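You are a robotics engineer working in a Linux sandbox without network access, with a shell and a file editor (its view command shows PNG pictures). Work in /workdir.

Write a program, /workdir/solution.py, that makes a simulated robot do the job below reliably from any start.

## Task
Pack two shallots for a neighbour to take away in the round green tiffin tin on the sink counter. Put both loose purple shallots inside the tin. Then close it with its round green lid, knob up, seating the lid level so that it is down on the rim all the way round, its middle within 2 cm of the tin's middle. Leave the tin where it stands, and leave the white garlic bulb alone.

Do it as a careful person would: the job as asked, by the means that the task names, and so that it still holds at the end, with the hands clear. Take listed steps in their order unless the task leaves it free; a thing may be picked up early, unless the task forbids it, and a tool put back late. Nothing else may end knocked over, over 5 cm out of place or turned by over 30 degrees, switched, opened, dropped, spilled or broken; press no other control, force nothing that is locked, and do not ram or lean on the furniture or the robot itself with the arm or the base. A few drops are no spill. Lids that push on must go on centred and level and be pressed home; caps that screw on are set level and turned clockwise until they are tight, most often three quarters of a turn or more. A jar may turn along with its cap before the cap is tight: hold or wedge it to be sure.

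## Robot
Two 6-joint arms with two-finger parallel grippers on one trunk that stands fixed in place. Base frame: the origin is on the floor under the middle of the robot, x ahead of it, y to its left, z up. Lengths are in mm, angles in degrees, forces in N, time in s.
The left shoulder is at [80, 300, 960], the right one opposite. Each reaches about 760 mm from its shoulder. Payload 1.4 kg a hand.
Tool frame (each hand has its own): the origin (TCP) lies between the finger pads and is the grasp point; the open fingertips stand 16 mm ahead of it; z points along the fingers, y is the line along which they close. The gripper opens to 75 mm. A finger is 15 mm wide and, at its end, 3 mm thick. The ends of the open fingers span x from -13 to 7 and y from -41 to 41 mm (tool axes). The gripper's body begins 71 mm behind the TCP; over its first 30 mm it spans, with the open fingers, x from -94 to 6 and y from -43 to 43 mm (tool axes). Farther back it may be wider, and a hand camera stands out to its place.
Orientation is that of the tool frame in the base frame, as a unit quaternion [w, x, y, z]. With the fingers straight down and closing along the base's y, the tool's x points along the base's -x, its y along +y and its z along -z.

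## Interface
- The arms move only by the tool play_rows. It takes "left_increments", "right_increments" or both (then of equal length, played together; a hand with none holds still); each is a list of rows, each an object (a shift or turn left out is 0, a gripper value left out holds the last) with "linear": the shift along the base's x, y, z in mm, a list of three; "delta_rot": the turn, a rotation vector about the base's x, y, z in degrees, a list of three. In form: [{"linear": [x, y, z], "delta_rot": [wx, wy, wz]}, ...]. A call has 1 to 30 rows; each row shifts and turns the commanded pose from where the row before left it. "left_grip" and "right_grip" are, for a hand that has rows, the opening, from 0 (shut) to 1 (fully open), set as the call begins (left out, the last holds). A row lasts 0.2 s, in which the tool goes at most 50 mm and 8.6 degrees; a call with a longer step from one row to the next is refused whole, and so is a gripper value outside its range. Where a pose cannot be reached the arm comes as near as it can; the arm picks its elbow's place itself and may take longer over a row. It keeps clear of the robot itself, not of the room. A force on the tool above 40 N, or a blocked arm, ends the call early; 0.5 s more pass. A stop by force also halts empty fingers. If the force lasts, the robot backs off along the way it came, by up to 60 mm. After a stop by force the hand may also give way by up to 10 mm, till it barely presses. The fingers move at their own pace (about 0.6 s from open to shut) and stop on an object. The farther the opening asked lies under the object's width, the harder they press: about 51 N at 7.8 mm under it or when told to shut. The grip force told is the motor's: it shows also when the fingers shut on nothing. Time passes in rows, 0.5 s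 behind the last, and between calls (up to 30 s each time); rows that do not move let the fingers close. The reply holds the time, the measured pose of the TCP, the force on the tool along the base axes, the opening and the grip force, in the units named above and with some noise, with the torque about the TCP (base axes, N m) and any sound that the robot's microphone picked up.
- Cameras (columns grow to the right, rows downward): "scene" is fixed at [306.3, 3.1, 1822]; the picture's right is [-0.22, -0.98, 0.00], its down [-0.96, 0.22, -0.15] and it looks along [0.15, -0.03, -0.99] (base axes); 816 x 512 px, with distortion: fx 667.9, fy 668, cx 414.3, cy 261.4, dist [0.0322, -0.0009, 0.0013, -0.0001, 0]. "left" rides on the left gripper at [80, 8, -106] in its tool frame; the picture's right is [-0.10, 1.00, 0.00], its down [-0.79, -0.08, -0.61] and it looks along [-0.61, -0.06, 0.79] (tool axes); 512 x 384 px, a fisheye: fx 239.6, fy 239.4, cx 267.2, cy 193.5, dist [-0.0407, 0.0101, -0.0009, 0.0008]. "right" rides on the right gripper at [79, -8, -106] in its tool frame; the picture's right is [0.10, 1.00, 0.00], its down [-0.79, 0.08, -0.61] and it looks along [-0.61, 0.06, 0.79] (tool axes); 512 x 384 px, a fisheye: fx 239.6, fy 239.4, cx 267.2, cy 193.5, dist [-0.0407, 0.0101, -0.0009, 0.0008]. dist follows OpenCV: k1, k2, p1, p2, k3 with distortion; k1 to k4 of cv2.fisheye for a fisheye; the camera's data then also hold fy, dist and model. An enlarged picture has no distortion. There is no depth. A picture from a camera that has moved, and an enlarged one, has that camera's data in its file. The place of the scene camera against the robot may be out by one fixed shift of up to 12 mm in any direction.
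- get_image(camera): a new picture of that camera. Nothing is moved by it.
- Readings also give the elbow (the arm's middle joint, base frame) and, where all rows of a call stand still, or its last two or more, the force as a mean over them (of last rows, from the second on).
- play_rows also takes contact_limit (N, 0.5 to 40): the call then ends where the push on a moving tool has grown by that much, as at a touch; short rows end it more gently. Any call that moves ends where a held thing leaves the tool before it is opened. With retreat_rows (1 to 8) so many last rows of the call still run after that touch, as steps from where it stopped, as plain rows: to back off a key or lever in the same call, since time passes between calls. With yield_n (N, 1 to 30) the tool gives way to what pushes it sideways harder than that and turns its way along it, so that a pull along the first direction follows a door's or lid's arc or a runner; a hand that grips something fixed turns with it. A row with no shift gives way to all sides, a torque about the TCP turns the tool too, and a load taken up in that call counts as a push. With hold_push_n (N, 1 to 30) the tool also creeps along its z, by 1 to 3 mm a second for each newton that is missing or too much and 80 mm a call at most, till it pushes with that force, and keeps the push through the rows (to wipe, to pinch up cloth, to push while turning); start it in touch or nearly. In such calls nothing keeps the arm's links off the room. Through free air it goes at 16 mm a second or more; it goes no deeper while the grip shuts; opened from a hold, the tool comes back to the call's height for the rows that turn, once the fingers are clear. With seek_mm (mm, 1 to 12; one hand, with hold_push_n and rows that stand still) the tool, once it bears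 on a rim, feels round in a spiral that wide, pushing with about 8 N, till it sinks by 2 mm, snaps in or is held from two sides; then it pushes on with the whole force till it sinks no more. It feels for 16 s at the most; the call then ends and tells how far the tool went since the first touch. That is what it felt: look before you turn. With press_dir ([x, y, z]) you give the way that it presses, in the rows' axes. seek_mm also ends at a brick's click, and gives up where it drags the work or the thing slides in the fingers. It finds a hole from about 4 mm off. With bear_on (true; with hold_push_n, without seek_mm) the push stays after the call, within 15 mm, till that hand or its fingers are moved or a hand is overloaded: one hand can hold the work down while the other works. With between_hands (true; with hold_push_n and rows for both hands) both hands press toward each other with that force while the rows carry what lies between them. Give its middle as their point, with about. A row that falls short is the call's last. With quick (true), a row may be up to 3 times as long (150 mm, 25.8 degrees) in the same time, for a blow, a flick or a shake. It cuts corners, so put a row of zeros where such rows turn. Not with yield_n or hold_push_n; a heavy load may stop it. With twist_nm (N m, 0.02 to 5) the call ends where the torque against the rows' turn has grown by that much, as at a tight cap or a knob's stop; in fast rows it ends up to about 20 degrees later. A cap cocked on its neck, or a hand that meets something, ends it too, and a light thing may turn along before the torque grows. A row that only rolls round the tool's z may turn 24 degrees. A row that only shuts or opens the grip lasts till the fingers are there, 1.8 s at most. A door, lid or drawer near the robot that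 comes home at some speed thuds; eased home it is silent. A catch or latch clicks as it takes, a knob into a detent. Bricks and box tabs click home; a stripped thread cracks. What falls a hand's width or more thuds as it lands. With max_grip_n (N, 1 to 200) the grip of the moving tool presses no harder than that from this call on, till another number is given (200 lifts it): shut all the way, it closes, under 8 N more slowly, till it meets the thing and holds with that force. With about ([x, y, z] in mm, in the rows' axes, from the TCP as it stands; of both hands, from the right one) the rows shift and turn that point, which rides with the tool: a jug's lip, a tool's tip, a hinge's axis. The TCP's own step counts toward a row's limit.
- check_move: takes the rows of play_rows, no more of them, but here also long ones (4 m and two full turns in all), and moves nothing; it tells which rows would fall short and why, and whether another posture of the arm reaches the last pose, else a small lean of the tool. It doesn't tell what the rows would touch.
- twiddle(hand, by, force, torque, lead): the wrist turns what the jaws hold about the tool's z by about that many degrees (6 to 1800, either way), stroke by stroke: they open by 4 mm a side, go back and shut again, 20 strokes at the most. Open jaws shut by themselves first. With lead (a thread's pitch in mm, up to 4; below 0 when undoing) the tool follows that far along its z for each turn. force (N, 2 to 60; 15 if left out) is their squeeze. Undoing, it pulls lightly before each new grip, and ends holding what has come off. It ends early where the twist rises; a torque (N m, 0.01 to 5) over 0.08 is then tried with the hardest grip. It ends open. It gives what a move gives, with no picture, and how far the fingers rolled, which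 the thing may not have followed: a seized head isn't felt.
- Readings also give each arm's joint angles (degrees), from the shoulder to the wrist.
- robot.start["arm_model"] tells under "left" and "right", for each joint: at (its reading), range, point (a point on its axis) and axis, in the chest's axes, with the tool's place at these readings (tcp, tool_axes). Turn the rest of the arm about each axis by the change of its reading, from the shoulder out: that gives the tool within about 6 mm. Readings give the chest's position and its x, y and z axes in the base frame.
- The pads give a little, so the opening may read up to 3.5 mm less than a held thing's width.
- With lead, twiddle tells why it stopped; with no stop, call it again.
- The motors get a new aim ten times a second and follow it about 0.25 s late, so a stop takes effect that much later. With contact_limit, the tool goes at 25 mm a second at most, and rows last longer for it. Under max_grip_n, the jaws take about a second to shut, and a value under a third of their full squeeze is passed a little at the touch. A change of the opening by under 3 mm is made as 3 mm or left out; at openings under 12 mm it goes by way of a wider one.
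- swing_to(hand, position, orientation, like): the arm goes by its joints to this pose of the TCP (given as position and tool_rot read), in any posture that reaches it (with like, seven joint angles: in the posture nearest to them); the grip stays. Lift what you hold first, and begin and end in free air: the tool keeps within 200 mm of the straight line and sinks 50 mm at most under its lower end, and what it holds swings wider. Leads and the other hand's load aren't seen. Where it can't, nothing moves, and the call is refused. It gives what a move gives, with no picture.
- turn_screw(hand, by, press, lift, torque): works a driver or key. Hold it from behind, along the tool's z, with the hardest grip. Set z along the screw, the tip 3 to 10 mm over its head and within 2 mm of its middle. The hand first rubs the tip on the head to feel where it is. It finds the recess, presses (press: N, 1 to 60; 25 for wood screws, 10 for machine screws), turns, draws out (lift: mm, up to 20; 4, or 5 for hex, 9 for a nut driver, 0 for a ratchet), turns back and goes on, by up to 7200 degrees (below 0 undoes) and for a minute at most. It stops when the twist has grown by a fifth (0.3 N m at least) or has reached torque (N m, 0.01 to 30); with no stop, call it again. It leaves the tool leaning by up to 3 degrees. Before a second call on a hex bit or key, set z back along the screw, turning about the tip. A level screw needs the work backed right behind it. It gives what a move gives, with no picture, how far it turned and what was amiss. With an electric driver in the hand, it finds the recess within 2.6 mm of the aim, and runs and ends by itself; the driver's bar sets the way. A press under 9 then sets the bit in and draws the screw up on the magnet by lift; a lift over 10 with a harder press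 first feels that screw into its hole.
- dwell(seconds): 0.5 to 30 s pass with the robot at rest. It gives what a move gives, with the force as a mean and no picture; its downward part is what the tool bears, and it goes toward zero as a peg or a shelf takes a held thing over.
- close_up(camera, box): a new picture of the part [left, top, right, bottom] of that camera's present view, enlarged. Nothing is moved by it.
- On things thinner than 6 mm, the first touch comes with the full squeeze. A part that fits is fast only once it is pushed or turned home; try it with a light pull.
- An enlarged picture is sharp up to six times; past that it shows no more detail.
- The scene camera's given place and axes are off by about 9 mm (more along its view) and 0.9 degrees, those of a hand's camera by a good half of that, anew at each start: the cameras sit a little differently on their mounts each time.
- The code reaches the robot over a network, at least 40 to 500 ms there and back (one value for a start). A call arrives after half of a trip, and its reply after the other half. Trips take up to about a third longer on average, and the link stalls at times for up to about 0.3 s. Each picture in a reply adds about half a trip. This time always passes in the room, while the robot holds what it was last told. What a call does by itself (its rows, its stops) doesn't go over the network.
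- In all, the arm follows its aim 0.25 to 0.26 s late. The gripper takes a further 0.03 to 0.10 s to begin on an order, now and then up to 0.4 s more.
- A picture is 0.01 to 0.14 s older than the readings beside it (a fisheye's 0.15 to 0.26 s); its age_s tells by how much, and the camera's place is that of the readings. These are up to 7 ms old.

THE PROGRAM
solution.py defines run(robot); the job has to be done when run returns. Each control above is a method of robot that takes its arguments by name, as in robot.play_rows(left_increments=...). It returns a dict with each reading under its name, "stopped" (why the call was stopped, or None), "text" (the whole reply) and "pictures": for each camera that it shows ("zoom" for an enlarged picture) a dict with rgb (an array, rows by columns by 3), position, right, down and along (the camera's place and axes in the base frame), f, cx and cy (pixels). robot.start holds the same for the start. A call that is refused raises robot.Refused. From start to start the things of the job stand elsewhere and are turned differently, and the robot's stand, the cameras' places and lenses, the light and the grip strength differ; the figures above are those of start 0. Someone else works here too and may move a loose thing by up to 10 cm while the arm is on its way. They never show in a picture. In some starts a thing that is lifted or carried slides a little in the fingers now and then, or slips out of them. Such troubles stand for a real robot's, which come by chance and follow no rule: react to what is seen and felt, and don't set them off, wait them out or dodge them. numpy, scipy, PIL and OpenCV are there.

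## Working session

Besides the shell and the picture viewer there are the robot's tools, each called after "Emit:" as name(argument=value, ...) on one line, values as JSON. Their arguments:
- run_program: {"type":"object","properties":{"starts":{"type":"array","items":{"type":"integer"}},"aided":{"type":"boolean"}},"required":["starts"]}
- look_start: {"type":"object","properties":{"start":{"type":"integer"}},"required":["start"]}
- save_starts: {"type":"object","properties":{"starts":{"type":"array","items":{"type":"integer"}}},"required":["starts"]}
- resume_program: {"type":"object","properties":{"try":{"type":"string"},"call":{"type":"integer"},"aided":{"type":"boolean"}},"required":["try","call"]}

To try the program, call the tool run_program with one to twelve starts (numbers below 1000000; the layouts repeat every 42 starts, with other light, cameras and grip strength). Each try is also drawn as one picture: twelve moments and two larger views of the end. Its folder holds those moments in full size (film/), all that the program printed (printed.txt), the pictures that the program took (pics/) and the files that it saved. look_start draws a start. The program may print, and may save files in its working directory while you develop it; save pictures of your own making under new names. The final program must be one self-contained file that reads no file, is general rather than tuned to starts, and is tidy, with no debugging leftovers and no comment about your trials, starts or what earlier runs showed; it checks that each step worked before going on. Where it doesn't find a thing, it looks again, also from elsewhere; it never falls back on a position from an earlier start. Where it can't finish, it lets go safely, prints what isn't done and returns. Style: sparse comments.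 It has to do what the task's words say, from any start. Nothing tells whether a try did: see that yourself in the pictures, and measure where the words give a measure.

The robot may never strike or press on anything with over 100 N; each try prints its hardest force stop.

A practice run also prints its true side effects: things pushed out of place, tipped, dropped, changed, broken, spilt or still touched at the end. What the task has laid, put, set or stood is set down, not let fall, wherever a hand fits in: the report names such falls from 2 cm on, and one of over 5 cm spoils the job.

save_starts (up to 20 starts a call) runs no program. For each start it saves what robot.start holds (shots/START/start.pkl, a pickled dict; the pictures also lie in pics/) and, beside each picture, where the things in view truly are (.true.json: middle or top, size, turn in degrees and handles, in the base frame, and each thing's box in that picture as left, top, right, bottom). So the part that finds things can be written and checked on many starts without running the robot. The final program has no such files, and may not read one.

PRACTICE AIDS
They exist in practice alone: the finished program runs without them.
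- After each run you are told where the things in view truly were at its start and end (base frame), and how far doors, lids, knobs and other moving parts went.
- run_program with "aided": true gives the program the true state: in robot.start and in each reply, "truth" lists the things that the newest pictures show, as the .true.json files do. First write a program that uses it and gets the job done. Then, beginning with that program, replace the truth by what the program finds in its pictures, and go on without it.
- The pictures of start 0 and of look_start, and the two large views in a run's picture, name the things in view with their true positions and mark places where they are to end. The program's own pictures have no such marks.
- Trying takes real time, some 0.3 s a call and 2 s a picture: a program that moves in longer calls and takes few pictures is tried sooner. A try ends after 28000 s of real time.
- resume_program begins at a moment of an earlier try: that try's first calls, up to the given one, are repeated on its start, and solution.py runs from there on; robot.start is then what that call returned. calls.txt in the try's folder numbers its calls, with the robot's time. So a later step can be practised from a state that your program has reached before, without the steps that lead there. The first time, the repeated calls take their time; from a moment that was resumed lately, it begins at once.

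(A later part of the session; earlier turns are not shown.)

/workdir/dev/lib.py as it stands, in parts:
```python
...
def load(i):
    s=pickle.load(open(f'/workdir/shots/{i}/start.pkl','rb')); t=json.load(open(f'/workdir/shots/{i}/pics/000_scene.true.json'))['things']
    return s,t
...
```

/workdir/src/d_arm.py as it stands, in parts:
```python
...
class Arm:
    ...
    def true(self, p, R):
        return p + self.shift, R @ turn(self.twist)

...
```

```bash
cd /workdir; cat src/e_plan.py src/f_job.py
```

```text
# ---------------------------------------------------------------- choosing how to hold the hand

class Approach:
    """The hand comes from `top` to `near` to `end`, all with turn R. `held` is the thing in the tool frame."""

    def __init__(self, arm, x, end, near, top, R, opening, held, cost, gap):
        self.arm, self.x, self.end, self.near, self.top, self.R = arm, x, end, near, top, R
        self.opening, self.held, self.cost, self.gap = float(opening), held, float(cost), float(gap)

    def start(self):
        return self.arm.joints_for(self.top, self.R)[0]


def choose(arm, scene, layout, low, high, rise, load=None, target=None, like=None):
    """The best approach among layout(x) = (point, R, held, opening, dislike), if possible close to `like`.

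    Two more variables draw the top of the approach back and aside.
    """
    low, high = np.append(low, [0, -60]), np.append(high, [80, 60])

    def weigh(x):
        point, R, held, opening, cost = layout(x)
        end = point - (R @ held[..., None])[..., 0]
        heading = bearing(end - arm.base)
        way = rise * UP - x[:, -2:-1] * level(heading)
        near, top = end + .45 * way, end + way + x[:, -1:] * level(heading + 90)
        risks, gaps, spares = [], [], []
        for p in (end, end + .12 * way, end + .27 * way, near, (near + top) / 2, top):
            q, spare = arm.joints_for(p, R)
            risk, gap = arm.risk(scene, q, opening, load, target)
            risks.append(risk), gaps.append(gap), spares.append(spare)
        spare = np.min(spares, 0)
        cost = cost + (np.max(risks, 0) + .5 * risks[-1] + 4 * crowding(spare, 10.) + 5 * np.maximum(1 - spare, 0)
                       + (norm(x[:, -2:]) / 80) ** 2)
        return end, near, top, R, opening, np.broadcast_to(held, end.shape), cost, np.minimum(np.min(gaps, 0), 3 * spare)

    def total(x):
        return weigh(x)[6] + (0 if like is None else 10 * norm((x - like.x) / np.maximum(high - low, 1)))

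    x = minimise(total, low, high, None if like is None else like.x, 1400 if like is None else 400)
    return Approach(arm, x, *(np.array(v[0]) for v in weigh(x[None])))


def posture(arm, point, x):
    """x starts with heading (from straight out), lean and roll."""
    R = tool_frame(bearing(point - arm.base) + x[:, 0], x[:, 1], x[:, 2])
    return R, .7 * (x[:, 0] / 40) ** 2 + .5 * ((x[:, 1] - 25) / 35) ** 2 + (x[:, 2] / 35) ** 2


def plan_shallot_pick(arm, scene, shallot, like=None):
    def layout(x):
        point = shallot.p + SHALLOT_MIDDLE * UP
        R, dislike = posture(arm, point, x)
        held = np.array([-3., 0, 5]) + x[:, 3:4] * [7, 0, 8]
        return point, R, held, x[:, 4], dislike + 3 * x[:, 3] ** 2

    return choose(arm, scene, layout, [-60, -10, -70, 0, 46], [60, 62, 70, 1, OPEN], 80., target=shallot, like=like)


def shallot_load(held):
    return np.array([[*held, SHALLOT_RADIUS - 4]])


def plan_shallot_drop(arm, scene, held, foot, spread, like=None):
    """Set a held shallot down within `spread` of `foot`, near the edge of that to leave room."""
    def layout(x):
        point = foot + SHALLOT_RADIUS * UP + x[:, 3:6] * [spread, spread, 1]
        R, dislike = posture(arm, point, x)
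        off = norm(x[:, 3:5])
        dislike += 2 * (x[:, 5] / 10) ** 2 + 100 * np.maximum(off - 1, 0) + (0 if scene.packed else 4 * crowding(off, .9))
        return point, R, held, np.full(len(x), 46.), dislike

    return choose(arm, scene, layout, [-55, -10, -40, -1, -1, 0], [55, 62, 40, 1, 1, 13], 80.,
                  shallot_load(held), like=like)


def plan_lid_pick(arm, scene, lid, leans, like=None):
    def layout(x):
        point = lid.place(KNOB_HEIGHT * UP)
        R, dislike = posture(arm, point, x)
        askew = turn(np.degrees(np.cross(UP, lid.R[:, 2])))
        return point, askew @ R, np.array([-5., 0, 1]), np.full(len(x), OPEN), dislike

    return choose(arm, scene, layout, [-55, leans[0], 0], [55, leans[1], 0], 70., target=lid, like=like)


def plan_lid_drop(arm, scene, lid, foot, like=None):
    """Set down, level, a lid that is given in the tool frame."""
    up = lid.R[:, 2]
    ahead = unit(np.cross([0, 1, 0], up))
    flat = np.stack([ahead, np.cross(up, ahead), up])

    def layout(x):
        R = turn(np.outer(bearing(foot - arm.base) + x[:, 0], UP)) @ flat
        return foot, R, lid.p, np.full(len(x), OPEN), .7 * (x[:, 0] / 40) ** 2

    return choose(arm, scene, layout, [-55], [55], 50., like=like)


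def lid_load(lid):
    rim = np.vstack([62 * level(np.arange(0, 360, 22.5)), [0, 0, 0]]) + LID_PLUG * UP
    return np.column_stack([lid.place(rim), np.full(len(rim), 6.)])


def free_spot(scene, arms, radius):
    """A place on the counter with room all round, as near as may be to both arms."""
    points = np.dstack([GRID, np.full(GRID.shape[:2], COUNTER + 8)])[::4, ::4].reshape(-1, 3)
    room = np.min([scene.inland(points) + 15, *scene.gaps(points)[1], norm((points - scene.tin.p)[:, :2]) - TIN_OUTER], 0)
    far = np.max([norm(points - arm.base) for arm in arms], 0)
    return points[np.argmax(np.minimum(room - radius, 30) + .2 * np.minimum(room - radius, 60) - .15 * far)] - 8 * UP


# ---------------------------------------------------------------- the job

SHALLOT_SQUEEZE, KNOB_SQUEEZE = 18., 45.
LID_LEANS = (42., 62.)


class Job:
    def __init__(self, robot):
        self.robot, self.scene = robot, Scene()
        self.arms = [Arm(robot, 'left'), Arm(robot, 'right')]
        self.doubted = set()

    # -- looking

    def get_ready(self):
        for arm in self.arms:
            p, R = arm.pose()
            arm.glide(p + 70 * UP, R, 20)
            pictures = [self.robot.start['pictures'][arm.name], arm.picture()]
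            arm.follow(np.linspace(arm.joints(), arm.home, 40), 30)
            arm.mount = true_mount(pictures + [arm.picture()], arm.given_mount)

    def lookout(self, arm, point, short=90.):
        heading = bearing(point - arm.base)
        radius = np.clip(norm((point - arm.base)[:2]) - short, 280, 470)
        arm.travel(self.scene, arm.joints_for(arm.base + radius * level(heading) + 70 * UP, tool_frame(heading, 32))[0])

    def gather(self, view, last_tin):
        """Add what the view shows and the scene lacks."""
        scene = self.scene
        greens = [item for item in find_green(view) if scene.inland(item[0].p) > -60]
        for k, (tin, lid, likeness) in enumerate(greens):
            is_lid = k == 1 if len(greens) == 2 else likeness > 0
            if is_lid and scene.lid is None:
                scene.lid = lid
            elif not is_lid and scene.tin is None:
                scene.tin = tin
        if scene.tin is None and scene.lid is not None and last_tin is not None:
            lid, _ = fit_alone(view, Thing('lid', scene.lid.p + (TIN_HEIGHT - LID_PLUG) * UP))
            if lid.away(last_tin) < 65:
                scene.tin, scene.lid = last_tin, lid
                lid.doubt = LOOSE_LID
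        for shallot in find_shallots(view):
            if scene.inland(shallot.p) > -10 and all(shallot.away(other) > 25 for other in scene.loose + scene.packed):
                inside = scene.tin is not None and shallot.away(scene.tin) < TIN_INNER
                (scene.packed if inside else scene.loose).append(shallot)
        scene.garlic = scene.garlic or find_garlic(view, scene)

    def survey(self):
        """Look the counter over from above; what is missing then is sought with the hands' cameras."""
        for arm in self.arms:
            arm.park(self.scene)
        view = View(self.robot.get_image(camera='scene')['pictures']['scene'])
        old, scene = self.scene, Scene()
        scene.corner = find_corner(view) if old.corner is None else old.corner
        self.scene = scene
        self.gather(view, old.tin)

    def look(self, arm, needed=None, held=None):
        """Correct the hand's error and the things' places by a picture from the hand."""
        view, (p, R) = arm.view(), arm.reading()
        things = self.scene.landmarks()
        way = None if arm.looked_from is None else norm(p - arm.looked_from)
        sigma = [16.] * 3 + [4.] * 3 if way is None else [min(1.5 + .03 * way, 7)] * 3 + [min(.4 + .005 * way, 1.5)] * 3
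        sigma = np.concatenate([sigma] + [t.doubt for t in things])

        def model(x):
            hand = arm.true(p + x[:3], R)[0], R @ turn(arm.twist + x[3:6])
            return [t.changed(c).seen_from(*hand) for t, c in zip(things, x[6:].reshape(-1, 6))]

        if held is None:
            shift = rough_shift(view, model(0 * sigma), 64 if way is None else 32)
            x, shown, matched = fit(view, model, sigma, (20, 14, 10, 6, 4, 3, 3), shift)
        else:
            others = model(0 * sigma)
            x, shown, matched = fit(view, lambda x: [held.changed(x)] + others, LOOSE_LID, (24, 16, 10, 6, 4, 3, 3))
            if matched[0] < .3:
                raise Retry('the lid is not seen in the hand')
            held.change(x)
            x, shown, matched = fit(view, lambda x: model(x) + [held], sigma, (16, 10, 6, 4, 3, 3))
        for thing, share, match in zip(things, shown, matched):
            if share > .3 and match < .3 and (thing is needed or thing.kind not in self.doubted):
                self.doubted.add(thing.kind)
                arm.looked_from = None
                raise Retry(f'the {thing.kind} is not where it was')
        if np.abs(x / sigma).max() > 5:
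            arm.looked_from = None
            raise Retry('something has moved')
        arm.shift, arm.twist, arm.looked_from = arm.shift + x[:3], arm.twist + x[3:6], p
        for thing, change in zip(things, x[6:].reshape(-1, 6)):
            thing.change(change)

    def get_bearings(self):
        for arm in self.arms:
            if arm.looked_from is None:
                self.lookout(arm, self.scene.tin.p, 200)
                self.look(arm, self.scene.tin)
                arm.park(self.scene)

    # -- handling

    def take(self, plan, thing, replan, squeeze, widths):
        """Come down on a thing, looking twice on the way, grip it and lift it."""
        arm = plan.arm
        arm.travel(self.scene, plan.start())
        self.look(arm, thing)
        plan = replan(plan)
        arm.grip(plan.opening)
        if norm(arm.pose()[0] - plan.top) > 12:
            arm.glide(plan.top, plan.R)
        arm.glide(plan.near, plan.R, within=3)
        self.look(arm, thing)
        plan = replan(plan)
        if plan.gap < -6:
            arm.glide(plan.top, plan.R)
            raise Retry(f'no room to take the {thing.kind}')
        if abs(plan.opening - arm.width()) > 3:
            arm.grip(plan.opening)
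        arm.glide(.7 * plan.near + .3 * plan.end, plan.R, 8, within=3)
        arm.glide(plan.end, plan.R, 8, within=1.5)
        arm.grip(0, squeeze)
        gripped = thing.seen_from(*arm.pose())
        if not widths[0] < arm.width() < widths[1]:
            arm.grip(plan.opening)
            self.back_out(plan)
            raise Retry(f'missed the {thing.kind}')
        self.back_out(plan)
        self.check_hold(arm, widths)
        return plan, gripped

    def back_out(self, plan):
        plan.arm.glide(plan.near, plan.R)
        plan.arm.glide(plan.top, plan.R, 15)

    def check_hold(self, arm, widths):
        if not widths[0] < arm.width() < widths[1]:
            raise Retry('the hand has lost its hold')

    def pack(self):
        scene, widths = self.scene, (22, 44)
        floor = scene.tin.p + TIN_FLOOR * UP
        drops = {arm: plan_shallot_drop(arm, scene, np.array([0., 0, 8]), floor, 42) for arm in self.arms}
        picks = [min((plan_shallot_pick(arm, scene, shallot) for arm in self.arms),
                     key=lambda plan: plan.cost + drops[plan.arm].cost) for shallot in scene.loose]
        plan, shallot = max(zip(picks, scene.loose), key=lambda item: drops[item[0].arm].cost)
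        arm = plan.arm
        plan, _ = self.take(plan, shallot, lambda like: plan_shallot_pick(arm, scene, shallot, like), SHALLOT_SQUEEZE, widths)
        scene.loose.remove(shallot)
        held = plan.held
        drop = plan_shallot_drop(arm, scene, held, floor, 42)
        arm.travel(scene, drop.start(), shallot_load(held), 20)
        self.check_hold(arm, widths)
        self.look(arm, scene.tin)
        drop = plan_shallot_drop(arm, scene, held, scene.tin.p + TIN_FLOOR * UP, 42, drop)
        arm.glide(drop.top, drop.R, within=3)
        arm.glide(drop.near, drop.R, 10, within=3)
        arm.glide(drop.end, drop.R, 8)
        self.check_hold(arm, widths)
        arm.grip(drop.opening)
        self.back_out(drop)
        arm.grip(OPEN)

    def close(self):
        scene, widths = self.scene, (KNOB_WIDTH - 6, KNOB_WIDTH + 4)
        lid = scene.lid

        def seat():
            return scene.tin.p + (TIN_HEIGHT - LID_PLUG) * UP

        options = []
        for arm in self.arms:
            over_tin = plan_lid_pick(arm, scene, Thing('lid', seat()), LID_LEANS)
            leans = over_tin.x[1], LID_LEANS[1]
            plan = plan_lid_pick(arm, scene, lid, leans)
            options.append((plan.cost + over_tin.cost, plan, leans))
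        _, plan, leans = min(options, key=lambda option: option[0])
        arm = plan.arm
        _, held = self.take(plan, lid, lambda like: plan_lid_pick(arm, scene, lid, leans, like), KNOB_SQUEEZE, widths)
        scene.lid = None
        self.look(arm, held=held)
        drop = plan_lid_drop(arm, scene, held, seat())
        arm.travel(scene, drop.start(), lid_load(held), 18)
        for k, height in enumerate((26, 13, 13, 13, 13)):
            self.check_hold(arm, widths)
            self.look(arm, scene.tin, held)
            drop = plan_lid_drop(arm, scene, held, seat(), drop)
            p, R = arm.pose()
            lid = Thing('lid', p + R @ held.p, R @ held.R)
            if k >= 2 and lid.away(scene.tin) < 1.5 and lid.tilt() < 1.5:
                break
            arm.glide(drop.end + height * UP, drop.R, 8, within=1)
        arm.glide(drop.end - 2 * UP, drop.R, 4)
        self.check_hold(arm, widths)
        self.look(arm, None, held)
        arm.grip(OPEN)
        scene.lid = Thing('lid', seat())
        self.back_out(drop)
        return arm

    def is_closed(self, arm):
        scene = self.scene
        scene.lid.doubt = LOOSE_LID
        self.lookout(arm, scene.tin.p, 120)
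        self.look(arm, scene.lid)
        lid, tin = scene.lid, scene.tin
        gap = lid.p[2] + LID_PLUG - tin.p[2] - TIN_HEIGHT + TIN_INNER * np.sin(np.radians(lid.tilt()))
        print(f'lid: {lid.away(tin):.1f} mm off the middle, tilted {lid.tilt():.1f} degrees, gap {gap:.1f} mm')
        return gap < 3.5 and lid.away(tin) < 7

    def recover(self):
        for arm in self.arms:
            if norm(arm.joints() - arm.home) > 4:
                arm.grip(OPEN)

    def run(self):
        self.get_ready()
        for _ in range(10):
            try:
                self.survey()
                self.get_bearings()
                if len(self.scene.packed) < 2:
                    self.pack()
                elif self.is_closed(self.close()):
                    break
            except Retry as problem:
                print('again:', problem)
                self.recover()
        for arm in self.arms:
            arm.park(self.scene)


def run(robot):
    Job(robot).run()
```

```bash
cd /workdir; cat dev/debug.py dev/lib.py dev/build.sh dev/mos.py; ls runs runs/008_start0 runs/008_start0/pics
```

```text
# ---- dev logging
import pickle, time, traceback
np.set_printoptions(suppress=True, linewidth=220, precision=1)
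_LOG = open('dbg.txt', 'w'); _N = [0]; _LAST = {}; _SAVE = []
def _log(*a):
    print(*[round(float(v), 1) if isinstance(v, (float, np.floating)) else v for v in a], file=_LOG, flush=True)
def _wrap(cls, name, after, before=None):
    f = getattr(cls, name) if cls else globals()[name]
    def g(*a, **k):
        if before: before(*a, **k)
        try: r = f(*a, **k)
        except Retry as e:
            _log('   !!', name, e); after(e, *a, **k); raise
        after(r, *a, **k); return r
    if cls: setattr(cls, name, g)
    else: globals()[name] = g
def _fit(r, view, model, sigma, *a, **k): _LAST.setdefault('fits', []).append((view, model(r[0]), r, sigma))
_wrap(None, 'fit', _fit)
def _draw(view, things, name):
    k = 2 if view.rgb.shape[1] < 600 else 1
    o = cv2.resize((255 * (view.data['rgb'] / 255.) ** .7).astype(np.uint8), None, fx=k, fy=k, interpolation=cv2.INTER_CUBIC)
    for t, (_, uv, n, _) in zip(things, silhouettes(view, things)):
        at, ok = colour_edges(view, COLOURS[t.kind], uv, n, 3)
        for u, a, g in zip(uv, at, ok):
            cv2.circle(o, tuple(((u + .5) * k).astype(int).tolist()), 1, (255, 255, 0) if g and norm(a - u) < 1.5 else (255, 0, 0), -1)
    for f in view.fingers: cv2.polylines(o, [((f + .5) * k).astype(np.int32)], True, (0, 200, 255), 1)
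    _N[0] += 1; cv2.imwrite(f'v{_N[0]:02d}_{name}.jpg', o[..., ::-1]); return _N[0]
def _truth(rep):
    return [(t['name'][-7:], t['centre'], t.get('tilt')) for t in rep.get('truth', []) if 'centre' in t and t['name'][:4] in ('shal', 'tiff', 'garl')]
def _look(r, job, arm, needed=None, held=None):
    view, things, (x, shown, matched), sigma = _LAST['fits'][-1]
    n = _draw(view, things, arm.name)
    _log(f'look v{n}', arm.name, 'dx', x[:3], 'dr', x[3:6], 'z', np.abs(x / sigma).max(), '-> shift', arm.shift, 'twist', arm.twist,
         ' '.join(f'{t.kind}:{s:.2f}/{m:.2f}' for t, s, m in zip(things, shown, matched)), 'th', x[6:].reshape(-1, 6)[:, :2].round(1).tolist() if len(x) > 6 else '')
    if held is not None:
        p, R = arm.pose(); l = Thing('lid', p + R @ held.p, R @ held.R)
        _log('   held', held.p, 'moved', _LAST['fits'][0][2][0], 'lid-tin', l.p - job.scene.tin.p, 'tilt', l.tilt())
    if _truth(_LAST['rep']): _log('   truth', _truth(_LAST['rep']))
_wrap(Job, 'look', _look, lambda *a, **k: _LAST.update(fits=[]))
def _gather(r, job, view, *a):
    s = job.scene; n = _draw(view, s.landmarks(), 'gather')
    _log(f'gather v{n} corner', s.corner[:2], *[(t.kind, t.p.round().astype(int).tolist()) for t in s.landmarks() + [s.garlic] if t], 'packed', [t.p[:2].round().tolist() for t in s.packed])
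    if _truth(_LAST['rep']): _log('   truth', _truth(_LAST['rep']))
_wrap(Job, 'gather', _gather)
def _choose(r, arm, *a, **k): _log('  plan', arm.name, 'cost', r.cost, 'gap', r.gap, r.x, 'end', r.end)
_wrap(None, 'choose', _choose)
def _glide(r, arm, p, R, *a, **k):
    q, S = arm.pose(); _log('  glide t', arm.reply['t'], 'to', p, 'err', q - p, turn_vector(S @ R.T), 'F', arm.reply[arm.name + '_wrist_force'], 'w', arm.width(), k.get('within', ''), 'calls', _LAST['calls'])
_wrap(Arm, 'glide', _glide, lambda *a, **k: _LAST.update(calls=0))
def _travel(r, arm, scene, goal, *a, **k): _log('  travel', arm.name, 't', arm.reply['t'], 'at', arm.pose()[0], 'dq', arm.joints() - goal, 'w', arm.width())
_wrap(Arm, 'travel', _travel)
_wrap(Arm, 'grip', lambda r, arm, *a, **k: _log('  grip', a, 'w', arm.width(), arm.reply[arm.name + '_grip_force'], 'at', arm.pose()[0], 'F', arm.reply[arm.name + '_wrist_force']))
_wrap(None, 'true_mount', lambda r, p, m: _log('mount', r[0] - m[0], turn_vector(r[1] @ m[1].T)))
class _Spy:
    def __init__(s, r): s.r, s.start, s.Refused = r, r.start, r.Refused
    def __getattr__(s, n):
        def f(**k):
            rep = getattr(s.r, n)(**k); _LAST['calls'] = _LAST.get('calls', 0) + 1
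            if rep.get('pictures'): _LAST['rep'] = rep
            extra = [l for l in rep['text'].split('\n') if not l.startswith(('t:', 'left_', 'right_', 'chest'))]
            if extra and n != 'get_image': _log('    text', ' | '.join(extra)[:400])
            return rep
        return f
_run = run
def run(robot):
    t0 = time.time()
    try: _run(_Spy(robot))
    except Exception:
        _log(traceback.format_exc()); print(traceback.format_exc()[-500:])
    _log('real', time.time() - t0)
import glob,pickle,json,time,sys
for f in sorted(glob.glob('/workdir/src/*.py')): exec(compile(open(f).read(),f,'exec'))
np.set_printoptions(suppress=True,linewidth=200,precision=2)
def load(i):
    s=pickle.load(open(f'/workdir/shots/{i}/start.pkl','rb')); t=json.load(open(f'/workdir/shots/{i}/pics/000_scene.true.json'))['things']
    return s,t
def shift(t):
    for x in t:
        if x['name']=='garlic bulb': return np.array(x['centre'][:2])-[750,30]
        if x['name']=='right stove knob': return np.array(x['centre'][:2])-[564,353]
def tr(t,name): return [np.array(x['centre']) for x in t if x['name']==name and 'centre' in x]
class Fake:
    def __init__(s,st): s.start=st
def truescene(t):
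    sc=Scene();d=shift(t);d=np.zeros(2) if d is None else d
    sc.corner=np.r_[d+[424.5,67.5],860];sc.garlic=Thing('garlic',np.r_[d+[750,30],860])
    sc.tin=Thing('tin',np.r_[tr(t,'tiffin tin')[0][:2],860]);sc.lid=Thing('lid',np.r_[tr(t,'tiffin lid')[0][:2],860])
    sc.loose=[Thing('shallot',np.r_[c[:2],860]) for c in tr(t,'shallot')]
    return sc
#!/bin/sh
# build.sh [debug]
cd /workdir; cat src/*.py > solution.py; [ "$1" = debug ] && cat dev/debug.py >> solution.py; python3 -c "import ast;ast.parse(open('/workdir/solution.py').read())"; wc -l solution.py
import cv2,numpy as np,sys
out,cols,w=sys.argv[1],int(sys.argv[2]),int(sys.argv[3])
ims=[cv2.imread(f) for f in sys.argv[4:]]
ims=[cv2.resize(i,(w,int(i.shape[0]*w/i.shape[1])),interpolation=cv2.INTER_AREA if w<i.shape[1] else cv2.INTER_CUBIC) for i in ims]
H=max(i.shape[0] for i in ims)
ims=[np.pad(i,((0,H-i.shape[0]),(0,0),(0,0))) for i in ims]
for i,f in zip(ims,sys.argv[4:]): cv2.putText(i,f.split('/')[-1][:-4],(4,14),0,.5,(0,255,255),1)
while len(ims)%cols: ims.append(ims[0]*0)
cv2.imwrite(out,np.vstack([np.hstack(ims[r:r+cols]) for r in range(0,len(ims),cols)]))
runs:
004_start0
005_start0
006_start0
007_start0
007_start1
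007_start22
007_start4
008_start0

runs/008_start0:
calls.txt
dbg.txt
film
film.png
pics
printed.txt
solution.py
v01_gather.jpg
v02_left.jpg
v03_right.jpg
v04_right.jpg
v05_right.jpg
v06_right.jpg
v07_gather.jpg
v08_right.jpg
v09_right.jpg
v10_right.jpg
v11_gather.jpg
v12_right.jpg
v13_gather.jpg
v14_right.jpg
v15_right.jpg
v16_right.jpg
v17_right.jpg
v18_right.jpg
v19_right.jpg
v20_right.jpg
v21_gather.jpg

runs/008_start0/pics:
000_left.json
000_left.png
000_right.json
000_right.png
000_scene.json
000_scene.png
002_left.json
002_left.png
005_left.json
005_left.png
007_right.json
007_right.png
010_right.json
010_right.png
011_scene.json
011_scene.png
014_left.json
014_left.png
018_right.json
018_right.png
023_right.json
023_right.png
028_right.json
028_right.png
037_right.json
037_right.png
054_scene.json
054_scene.png
058_right.json
058_right.png
063_right.json
063_right.png
075_right.json
075_right.png
087_scene.json
087_scene.png
091_right.json
091_right.png
096_scene.json
096_scene.png
098_right.json
098_right.png
103_right.json
103_right.png
107_right.json
107_right.png
114_right.json
114_right.png
117_right.json
117_right.png
122_right.json
122_right.png
128_right.json
128_right.png
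131_scene.json
131_scene.png
```

```bash
cd /workdir; grep -v "joints allow" runs/008_start0/dbg.txt | cut -c1-260 | tail -75; cat runs/008_start0/pics/117_right.json | head -c 1500; python3 dev/mos.py /tmp/m.jpg 2 800 runs/008_start0/v1[5-9]_right.jpg runs/008_start0/v20_right.jpg
```

```text
  plan right cost 0.1 gap 31.1 [-0.  42.   0.   0.   0.1] end [ 570.4 -114.8  957.9]
  plan right cost 1.1 gap 13.8 [ 0.1 62.   0.   0.  -0.2] end [491.9 100.6 902.6]
  travel right t 196.8 at [490.7 100.  969.6] dq [ 0.2  0.1  0.1  0.4 -0.5  0.4] w 75.0
look v15 right dx [ 3.7 -0.  -9.6] dr [ 0.6  0.7 -0.2] z 1.4 -> shift [ 17.2 -13.2 -17.8] twist [ 0.   3.8 -0.6] tin:0.33/0.14 lid:0.61/0.82 th [[0.5, 1.2], [-1.7, -1.2]]
   truth [('shallot', [572.0, -107.0, 884.0], 0), ('shallot', [532.0, -117.0, 884.0], 40), ('fin lid', [482.0, 104.0, 888.0], 0), ('fin tin', [561.0, -110.0, 890.0], 0), ('ic bulb', [750.0, -20.0, 884.0], 0)]
  plan right cost 1.1 gap 13.8 [ 0.1 62.   0.   0.  -0.2] end [490.2  99.4 902.6]
  grip (75.0,) w 75.0 0.0 at [494.5 100.1 960.2] F [-3.1, -4.0, -0.1]
  glide t 200.3 to [490.3  99.3 972.6] err [-0.1  1.1  2.3] [ 0.  -0.3 -0.1] F [2.6, 1.4, -0.8] w 75.0  calls 1
  glide t 202.4 to [490.2  99.4 934.1] err [1.1 1.2 1.8] [ 0.3 -0.1 -0.1] F [-1.5, -1.2, 1.0] w 75.0 3 calls 1
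look v16 right dx [ 0.1  0.5 -0.2] dr [-0.1  0.2  0.1] z 0.5 -> shift [ 17.2 -12.6 -18. ] twist [-0.   4.  -0.5] tin:0.26/0.26 lid:1.00/0.74 th [[-0.2, -0.3], [-0.0, -1.4]]
   truth [('shallot', [572.0, -107.0, 884.0], 0), ('shallot', [532.0, -117.0, 884.0], 40), ('fin lid', [482.0, 104.0, 888.0], 0), ('fin tin', [561.0, -110.0, 890.0], 0), ('ic bulb', [750.0, -20.0, 884.0], 0)]
  plan right cost 1.1 gap 13.8 [ 0.1 62.   0.   0.  -0.2] end [490.1  98.  902.6]
  glide t 204.7 to [490.1  98.  924.6] err [-0.7  0.1 -0.4] [-0.3  0.2 -0.1] F [-0.9, 0.8, 2.3] w 75.0 3 calls 1
  glide t 206.6 to [490.1  98.  902.6] err [-0.1  0.1  0.1] [-0.3  0.  -0. ] F [0.3, 0.6, 2.1] w 75.0 1.5 calls 1
  grip (0, 45.0) w 39.0 43.4 at [490.   97.5 902.1] F [-0.7, 0.5, 2.3]
  glide t 211.6 to [490.1  98.  934.1] err [-0.5 -4.9 -9.8] [-1.3  1.  -0.3] F [0.1, -0.2, -3.0] w 39.0  calls 1
  glide t 213.7 to [490.2  97.9 972.6] err [ -3.6  -1.6 -10.4] [-1.2  1.3  0.2] F [0.5, -0.3, -3.4] w 39.0  calls 1
look v17 right dx [-0.2 -0.2 -1.3] dr [-0.1 -0.   0.2] z 0.6 -> shift [ 17.  -12.9 -19.3] twist [-0.1  4.  -0.3] tin:0.35/0.19 lid:0.88/0.40 th [[0.6, 0.7]]
   held [32.6  0.  24.3] moved [-2.9 -0.4  1.4  2.9 -3.  -0. ] lid-tin [-85.7 211.2  60.5] tilt 2.3
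   truth [('shallot', [572.0, -107.0, 884.0], 0), ('shallot', [532.0, -117.0, 884.0], 40), ('fin lid', [479.0, 101.0, 947.0], 2), ('fin tin', [561.0, -110.0, 890.0], 0), ('ic bulb', [750.0, -20.0, 884.0], 0)]
  plan right cost 0.0 gap 29.7 [-0.   0.   0.1] end [ 572.4 -112.6  954.5]
  travel right t 219.9 at [ 570.2 -116.5  998.1] dq [-0.2  0.1  0.4  0.8 -0.1 -0.4] w 39.0
look v18 right dx [0.9 5.5 2.1] dr [-0.2 -0.8  0.3] z 0.8 -> shift [ 17.9  -7.3 -17.2] twist [-0.3  3.3  0.1] tin:0.47/0.88 lid:0.79/0.40 th [[-0.3, -1.8]]
   held [32.4  1.6 26.7] moved [-0.2  1.6  2.5  0.   0.6 -0. ] lid-tin [ 0.3  5.6 98.5] tilt 1.0
   truth [('shallot', [572.0, -107.0, 884.0], 0), ('shallot', [532.0, -117.0, 884.0], 40), ('fin lid', [558.0, -106.0, 988.0], 5), ('fin tin', [561.0, -110.0, 890.0], 0), ('ic bulb', [750.0, -20.0, 884.0], 0)]
  plan right cost 0.0 gap 30.5 [-0.   0.   0.1] end [ 570.2 -116.5  955.6]
  glide t 226.4 to [ 570.2 -116.5  981.6] err [-0.4 -0.5 -1.5] [-0.1  0.3  0. ] F [-3.7, -1.6, -2.2] w 39.0 1 calls 4
look v19 right dx [ 0.1 -0.1  1. ] dr [ 0.   0.  -0.1] z 0.5 -> shift [ 18.   -7.4 -16.3] twist [-0.3  3.3  0. ] tin:0.38/0.91 lid:0.65/0.34 th [[-0.2, 0.4]]
   held [32.4  2.  26.7] moved [ 0.   0.3 -0.   0.   0.7  0. ] lid-tin [-0.5 -0.9 79.4] tilt 0.9
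   truth [('shallot', [572.0, -107.0, 884.0], 0), ('shallot', [532.0, -117.0, 884.0], 40), ('fin lid', [557.0, -113.0, 969.0], 5), ('fin tin', [561.0, -110.0, 890.0], 0), ('ic bulb', [750.0, -20.0, 884.0], 0)]
  plan right cost 0.0 gap 30.8 [-0.   0.   0.1] end [ 569.6 -116.2  955.6]
  glide t 232.8 to [ 569.6 -116.2  968.6] err [-0.4 -0.6 -0.8] [-0.   0.2 -0. ] F [-3.6, -0.5, -2.4] w 39.0 1 calls 4
   !! look the lid is not seen in the hand
look v20 right dx [ 1.  -1.3 -1.7] dr [-1.6  0.5  0. ] z 0.3 -> shift [ 18.   -7.4 -16.3] twist [-0.3  3.3  0. ] lid:0.60/0.27 tin:0.36/0.81 th 
   held [32.4  2.  26.7] moved [ 1.  -1.3 -1.7 -1.6  0.5  0. ] lid-tin [-0.5 -0.6 66.1] tilt 0.2
   truth [('shallot', [572.0, -107.0, 884.0], 0), ('shallot', [532.0, -117.0, 884.0], 40), ('fin lid', [557.0, -113.0, 955.0], 4), ('fin tin', [561.0, -110.0, 890.0], 0), ('ic bulb', [750.0, -20.0, 884.0], 0)]
  grip (75.0,) w 75.0 0.1 at [ 570.7 -116.   971.1] F [-2.5, -0.9, -1.3]
  travel right t 240.5 at [ 307.8 -467.1  998.3] dq [ 0.2 -1.   0.  -0.2  0.1 -0.6] w 75.0
gather v21 corner [436.5  13.5] ('tin', [574, -126, 860]) ('garlic', [770, -24, 860]) packed [[587.0, -124.0], [551.0, -142.0]]
   truth [('shallot', [572.0, -118.0, 884.0], 0), ('shallot', [538.0, -132.0, 885.0], 38), ('fin lid', [555.0, -225.0, 934.0], 22), ('fin tin', [561.0, -120.0, 890.0], 0)]
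  plan left cost 0.4 gap 30.0 [-0.1 55.6  0.  17.5  0.9] end [ 570.8 -123.4  956.9]
Traceback (most recent call last):
  File "solution.py", line 1108, in run
    try: _run(_Spy(robot))
         ~~~~^^^^^^^^^^^^^
  File "solution.py", line 1039, in run
    Job(robot).run()
    ~~~~~~~~~~~~~~^^
  File "solution.py", line 1029, in run
    elif self.is_closed(self.close()):
                        ~~~~~~~~~~^^
  File "solution.py", line 980, in close
    plan = plan_lid_pick(arm, scene, lid, leans)
  File "solution.py", line 778, in plan_lid_pick
    return choose(arm, scene, layout, [-55, leans[0], 0], [55, leans[1], 0], 70., target=lid, like=like)
  File "solution.py", line 1052, in g
    try: r = f(*a, **k)
             ~^^^^^^^^^
  File "solution.py", line 734, in choose
    x = minimise(total, low, high, None if like is None else like.x, 1400 if like is None else 400)
  File "solution.py", line 513, in minimise
    best = x[np.argsort(cost(x))[:20]]
                        ~~~~^^^
  File "solution.py", line 732, in total
    return weigh(x)[6] + (0 if like is None else 10 * norm((x - like.x) / np.maximum(high - low, 1)))
           ~~~~~^^^
  File "solution.py", line 716, in weigh
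    point, R, held, opening, cost = layout(x)
                                    ~~~~~~^^^
  File "solution.py", line 773, in layout
    point = lid.place(KNOB_HEIGHT * UP)
            ^^^^^^^^^
AttributeError: 'NoneType' object has no attribute 'place'

real 666.1
{"position": [431.2, -155.5, 999.6], "right": [-0.3795, 0.9202, -0.0961], "down": [-0.1701, 0.0328, 0.9849], "along": [0.9094, 0.3902, 0.1441], "f": 239.6, "cx": 267.2, "cy": 193.5, "fy": 239.4, "dist": [-0.0407, 0.0101, -0.0009, 0.0008], "model": "fisheye", "age_s": 0.198}
```

View /tmp/m.jpg

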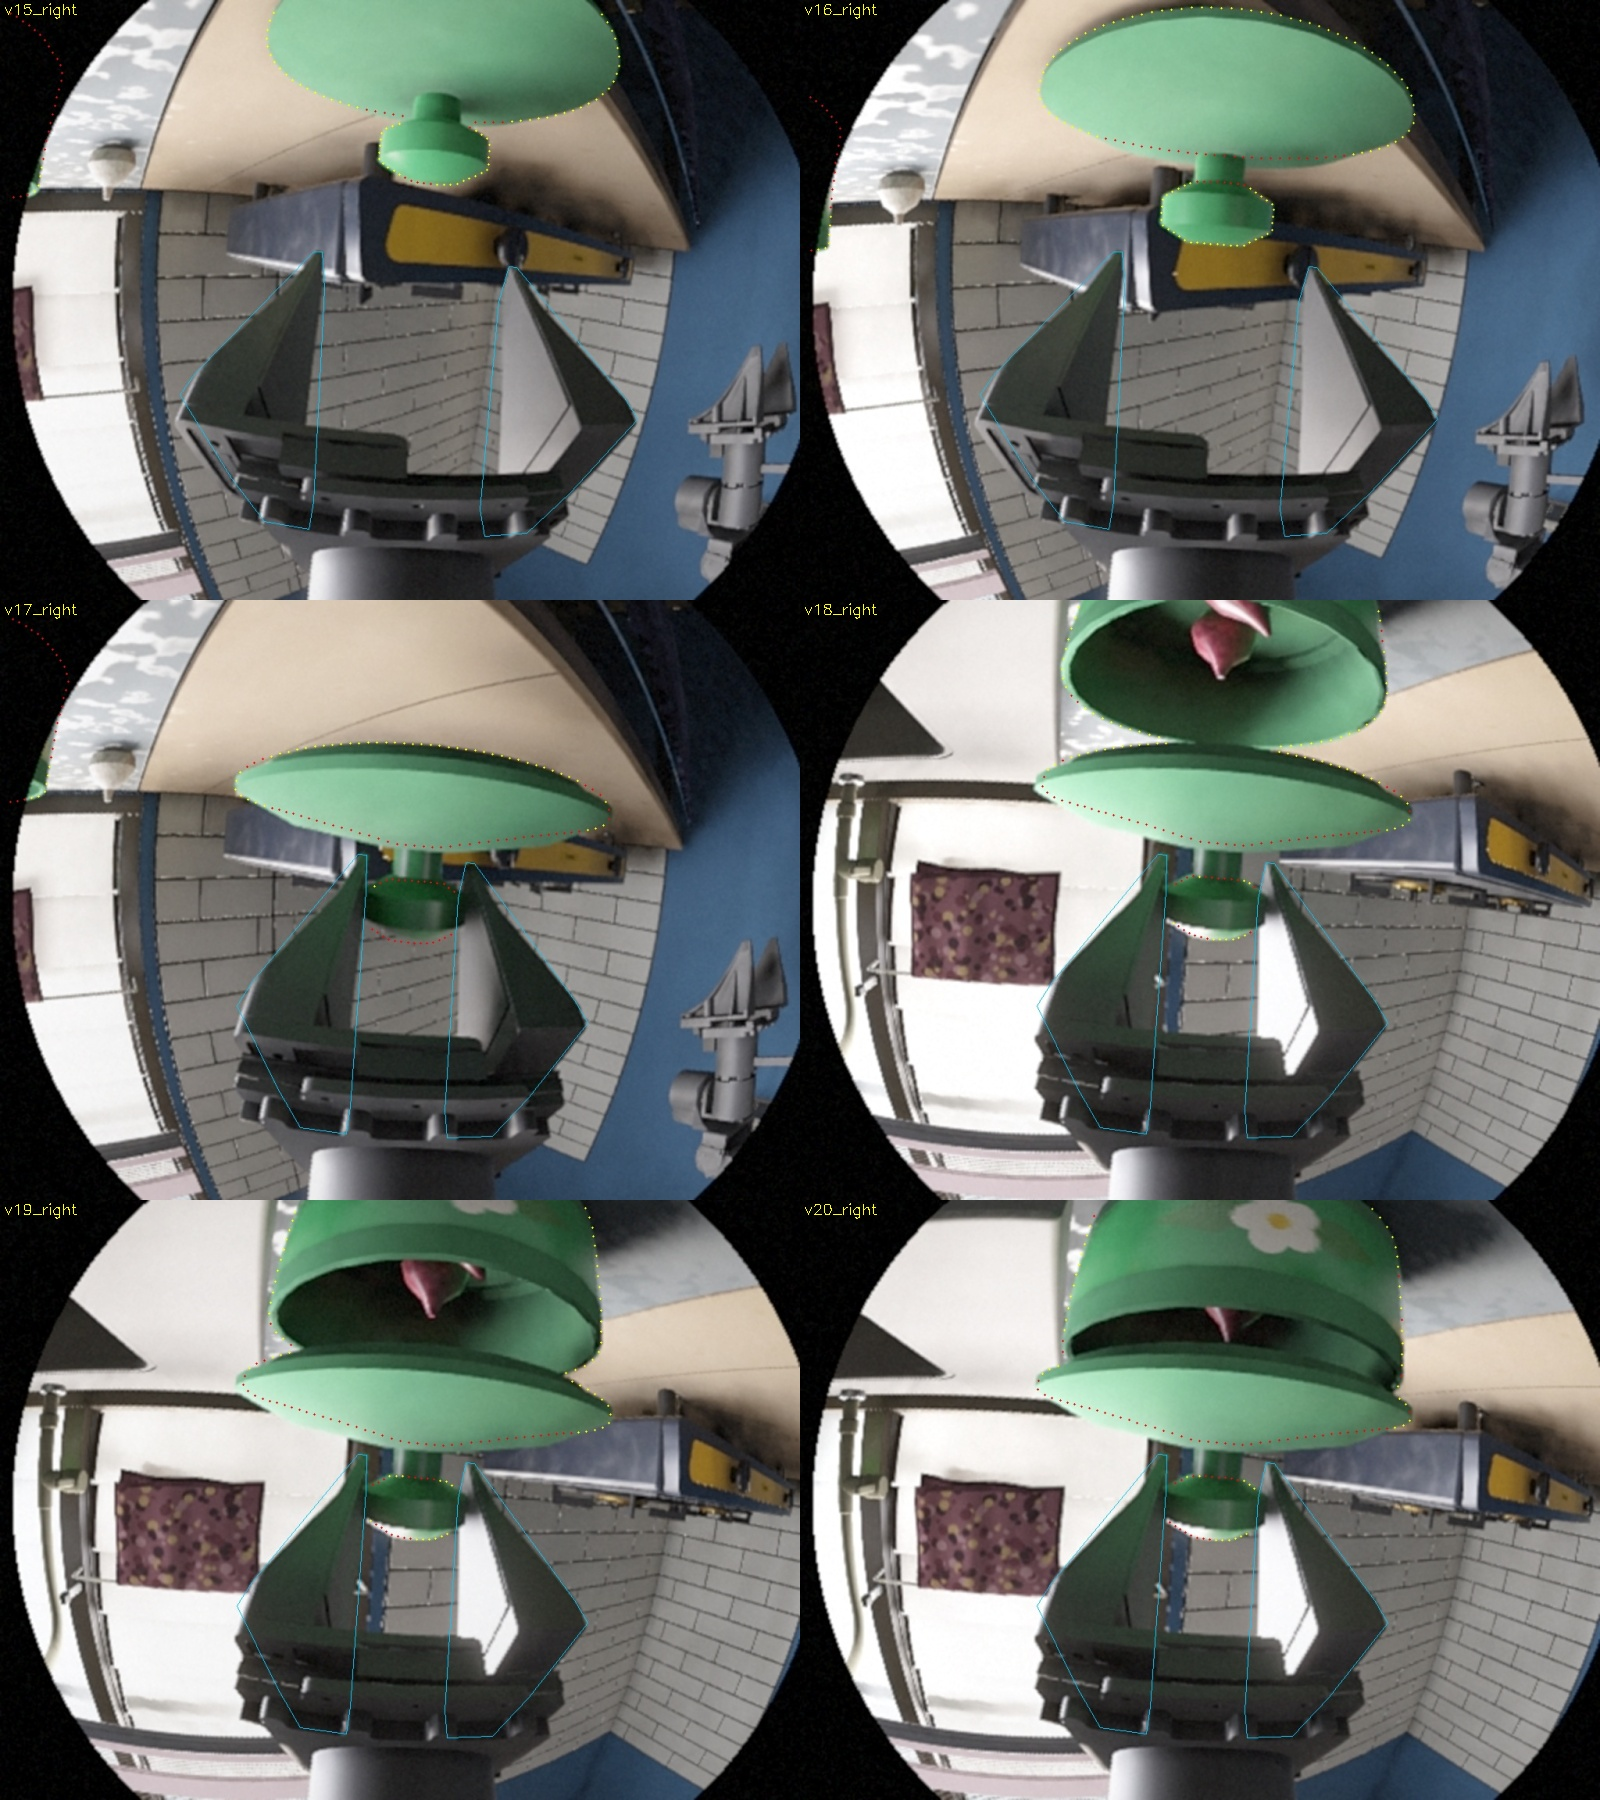

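```bash
cd /workdir; python3 - <<'E'
import cv2,numpy as np
o=[]
for n in (107,114,128):
    i=cv2.imread(f'runs/008_start0/pics/{n}_right.png')
    y0=0 if n==107 else 70
    o.append(cv2.resize(i[y0:y0+160,135:410],None,fx=4.5,fy=4.5,interpolation=cv2.INTER_CUBIC))
cv2.imwrite('/tmp/m.jpg',np.vstack(o))
E
python3 - <<'E'
import json
t=json.load(open('/workdir/shots/0/pics/000_scene.true.json'))['things']
for x in t: print(x)
E
ls runs/00[4-7]*/pics | grep png | tr '\n' ' '
```

```text
{'name': 'shallot', 'centre': [634.0, 95.0, 880.0], 'size': [34.0, 30.0, 40.0], 'yaw': 75.0, 'tilt': 0, 'foot_top_z': [860.0, 900.0], 'box': [290, 137, 314, 157]}
{'name': 'tiffin', 'top': [561.0, -110.0, 864.0], 'size': [88.0, 88.0], 'yaw': 62.0}
{'name': 'shallot', 'centre': [508.0, -247.0, 881.0], 'size': [35.0, 31.0, 41.0], 'yaw': 38.0, 'tilt': 0, 'foot_top_z': [860.0, 901.0], 'box': [543, 170, 566, 192]}
{'name': 'tiffin lid', 'centre': [482.0, 104.0, 888.0], 'size': [136.0, 136.0, 57.0], 'yaw': -179.0, 'tilt': 0, 'foot_top_z': [860.0, 917.0], 'box': [268, 204, 365, 300]}
{'name': 'tiffin tin', 'centre': [561.0, -110.0, 890.0], 'size': [132.0, 126.0, 60.0], 'yaw': 62.0, 'tilt': 0, 'foot_top_z': [860.0, 920.0], 'box': [407, 110, 504, 212]}
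{'name': 'right stove knob', 'centre': [564.0, 303.0, 932.0], 'handles': [[561.0, 303.0, 932.0]], 'moves': 'turns', 'axis': [1.0, 0.03, 0.0], 'pivot': [580.0, 304.0, 932.0], 'now': -0.0, 'shut_open': [0.0, 160.0], 'box': [138, 202, 167, 226]}
000_left.png 000_right.png 000_scene.png 004_zoom.png 006_zoom.png 009_right.png 011_zoom.png 016_left.png 019_left.png 021_left.png 024_left.png 026_left.png 029_zoom.png 031_right.png 000_left.png 000_right.png 000_scene.png 001_zoom.png 004_right.png 006_zoom.png 012_left.png 013_zoom.png 017_left.png 019_left.png 022_left.png 024_left.png 000_left.png 000_right.png 000_scene.png 003_scene.png 004_left.png 006_scene.png 007_left.png 009_scene.png 010_left.png 014_left.png 016_left.png 018_left.png 023_zoom.png 025_zoom.png 000_left.png 000_right.png 000_scene.png 005_right.png 007_right.png 009_right.png 012_right.png 014_right.png 016_right.png 019_right.png 021_right.png 024_zoom.png 026_zoom.png 030_left.png 032_left.png 035_left.png 037_left.png 040_left.png 042_left.png 045_left.png 047_left.png 000_left.png 000_right.png 000_scene.png 005_right.png 007_right.png 009_right.png 012_right.png 014_right.png 016_right.png 019_right.png 021_right.png 025_left.png 027_left.png 030_left.png 032_left.png 035_left.png 037_left.png 039_left.png 042_left.png 000_left.png 000_right.png 000_scene.png 005_right.png 007_right.png 009_right.png 012_right.png 014_right.png 016_right.png 019_right.png 021_right.png 025_left.png 027_left.png 029_left.png 032_left.png 034_left.png 036_left.png 039_left.png 041_left.png 000_left.png 000_right.png 000_scene.png 005_right.png 007_right.png 010_right.png 012_right.png 014_right.png 017_right.png 020_right.png 022_right.png 026_left.png 029_left.png 031_left.png 034_left.png 036_left.png 039_left.png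 041_left.png 044_left.png 
```

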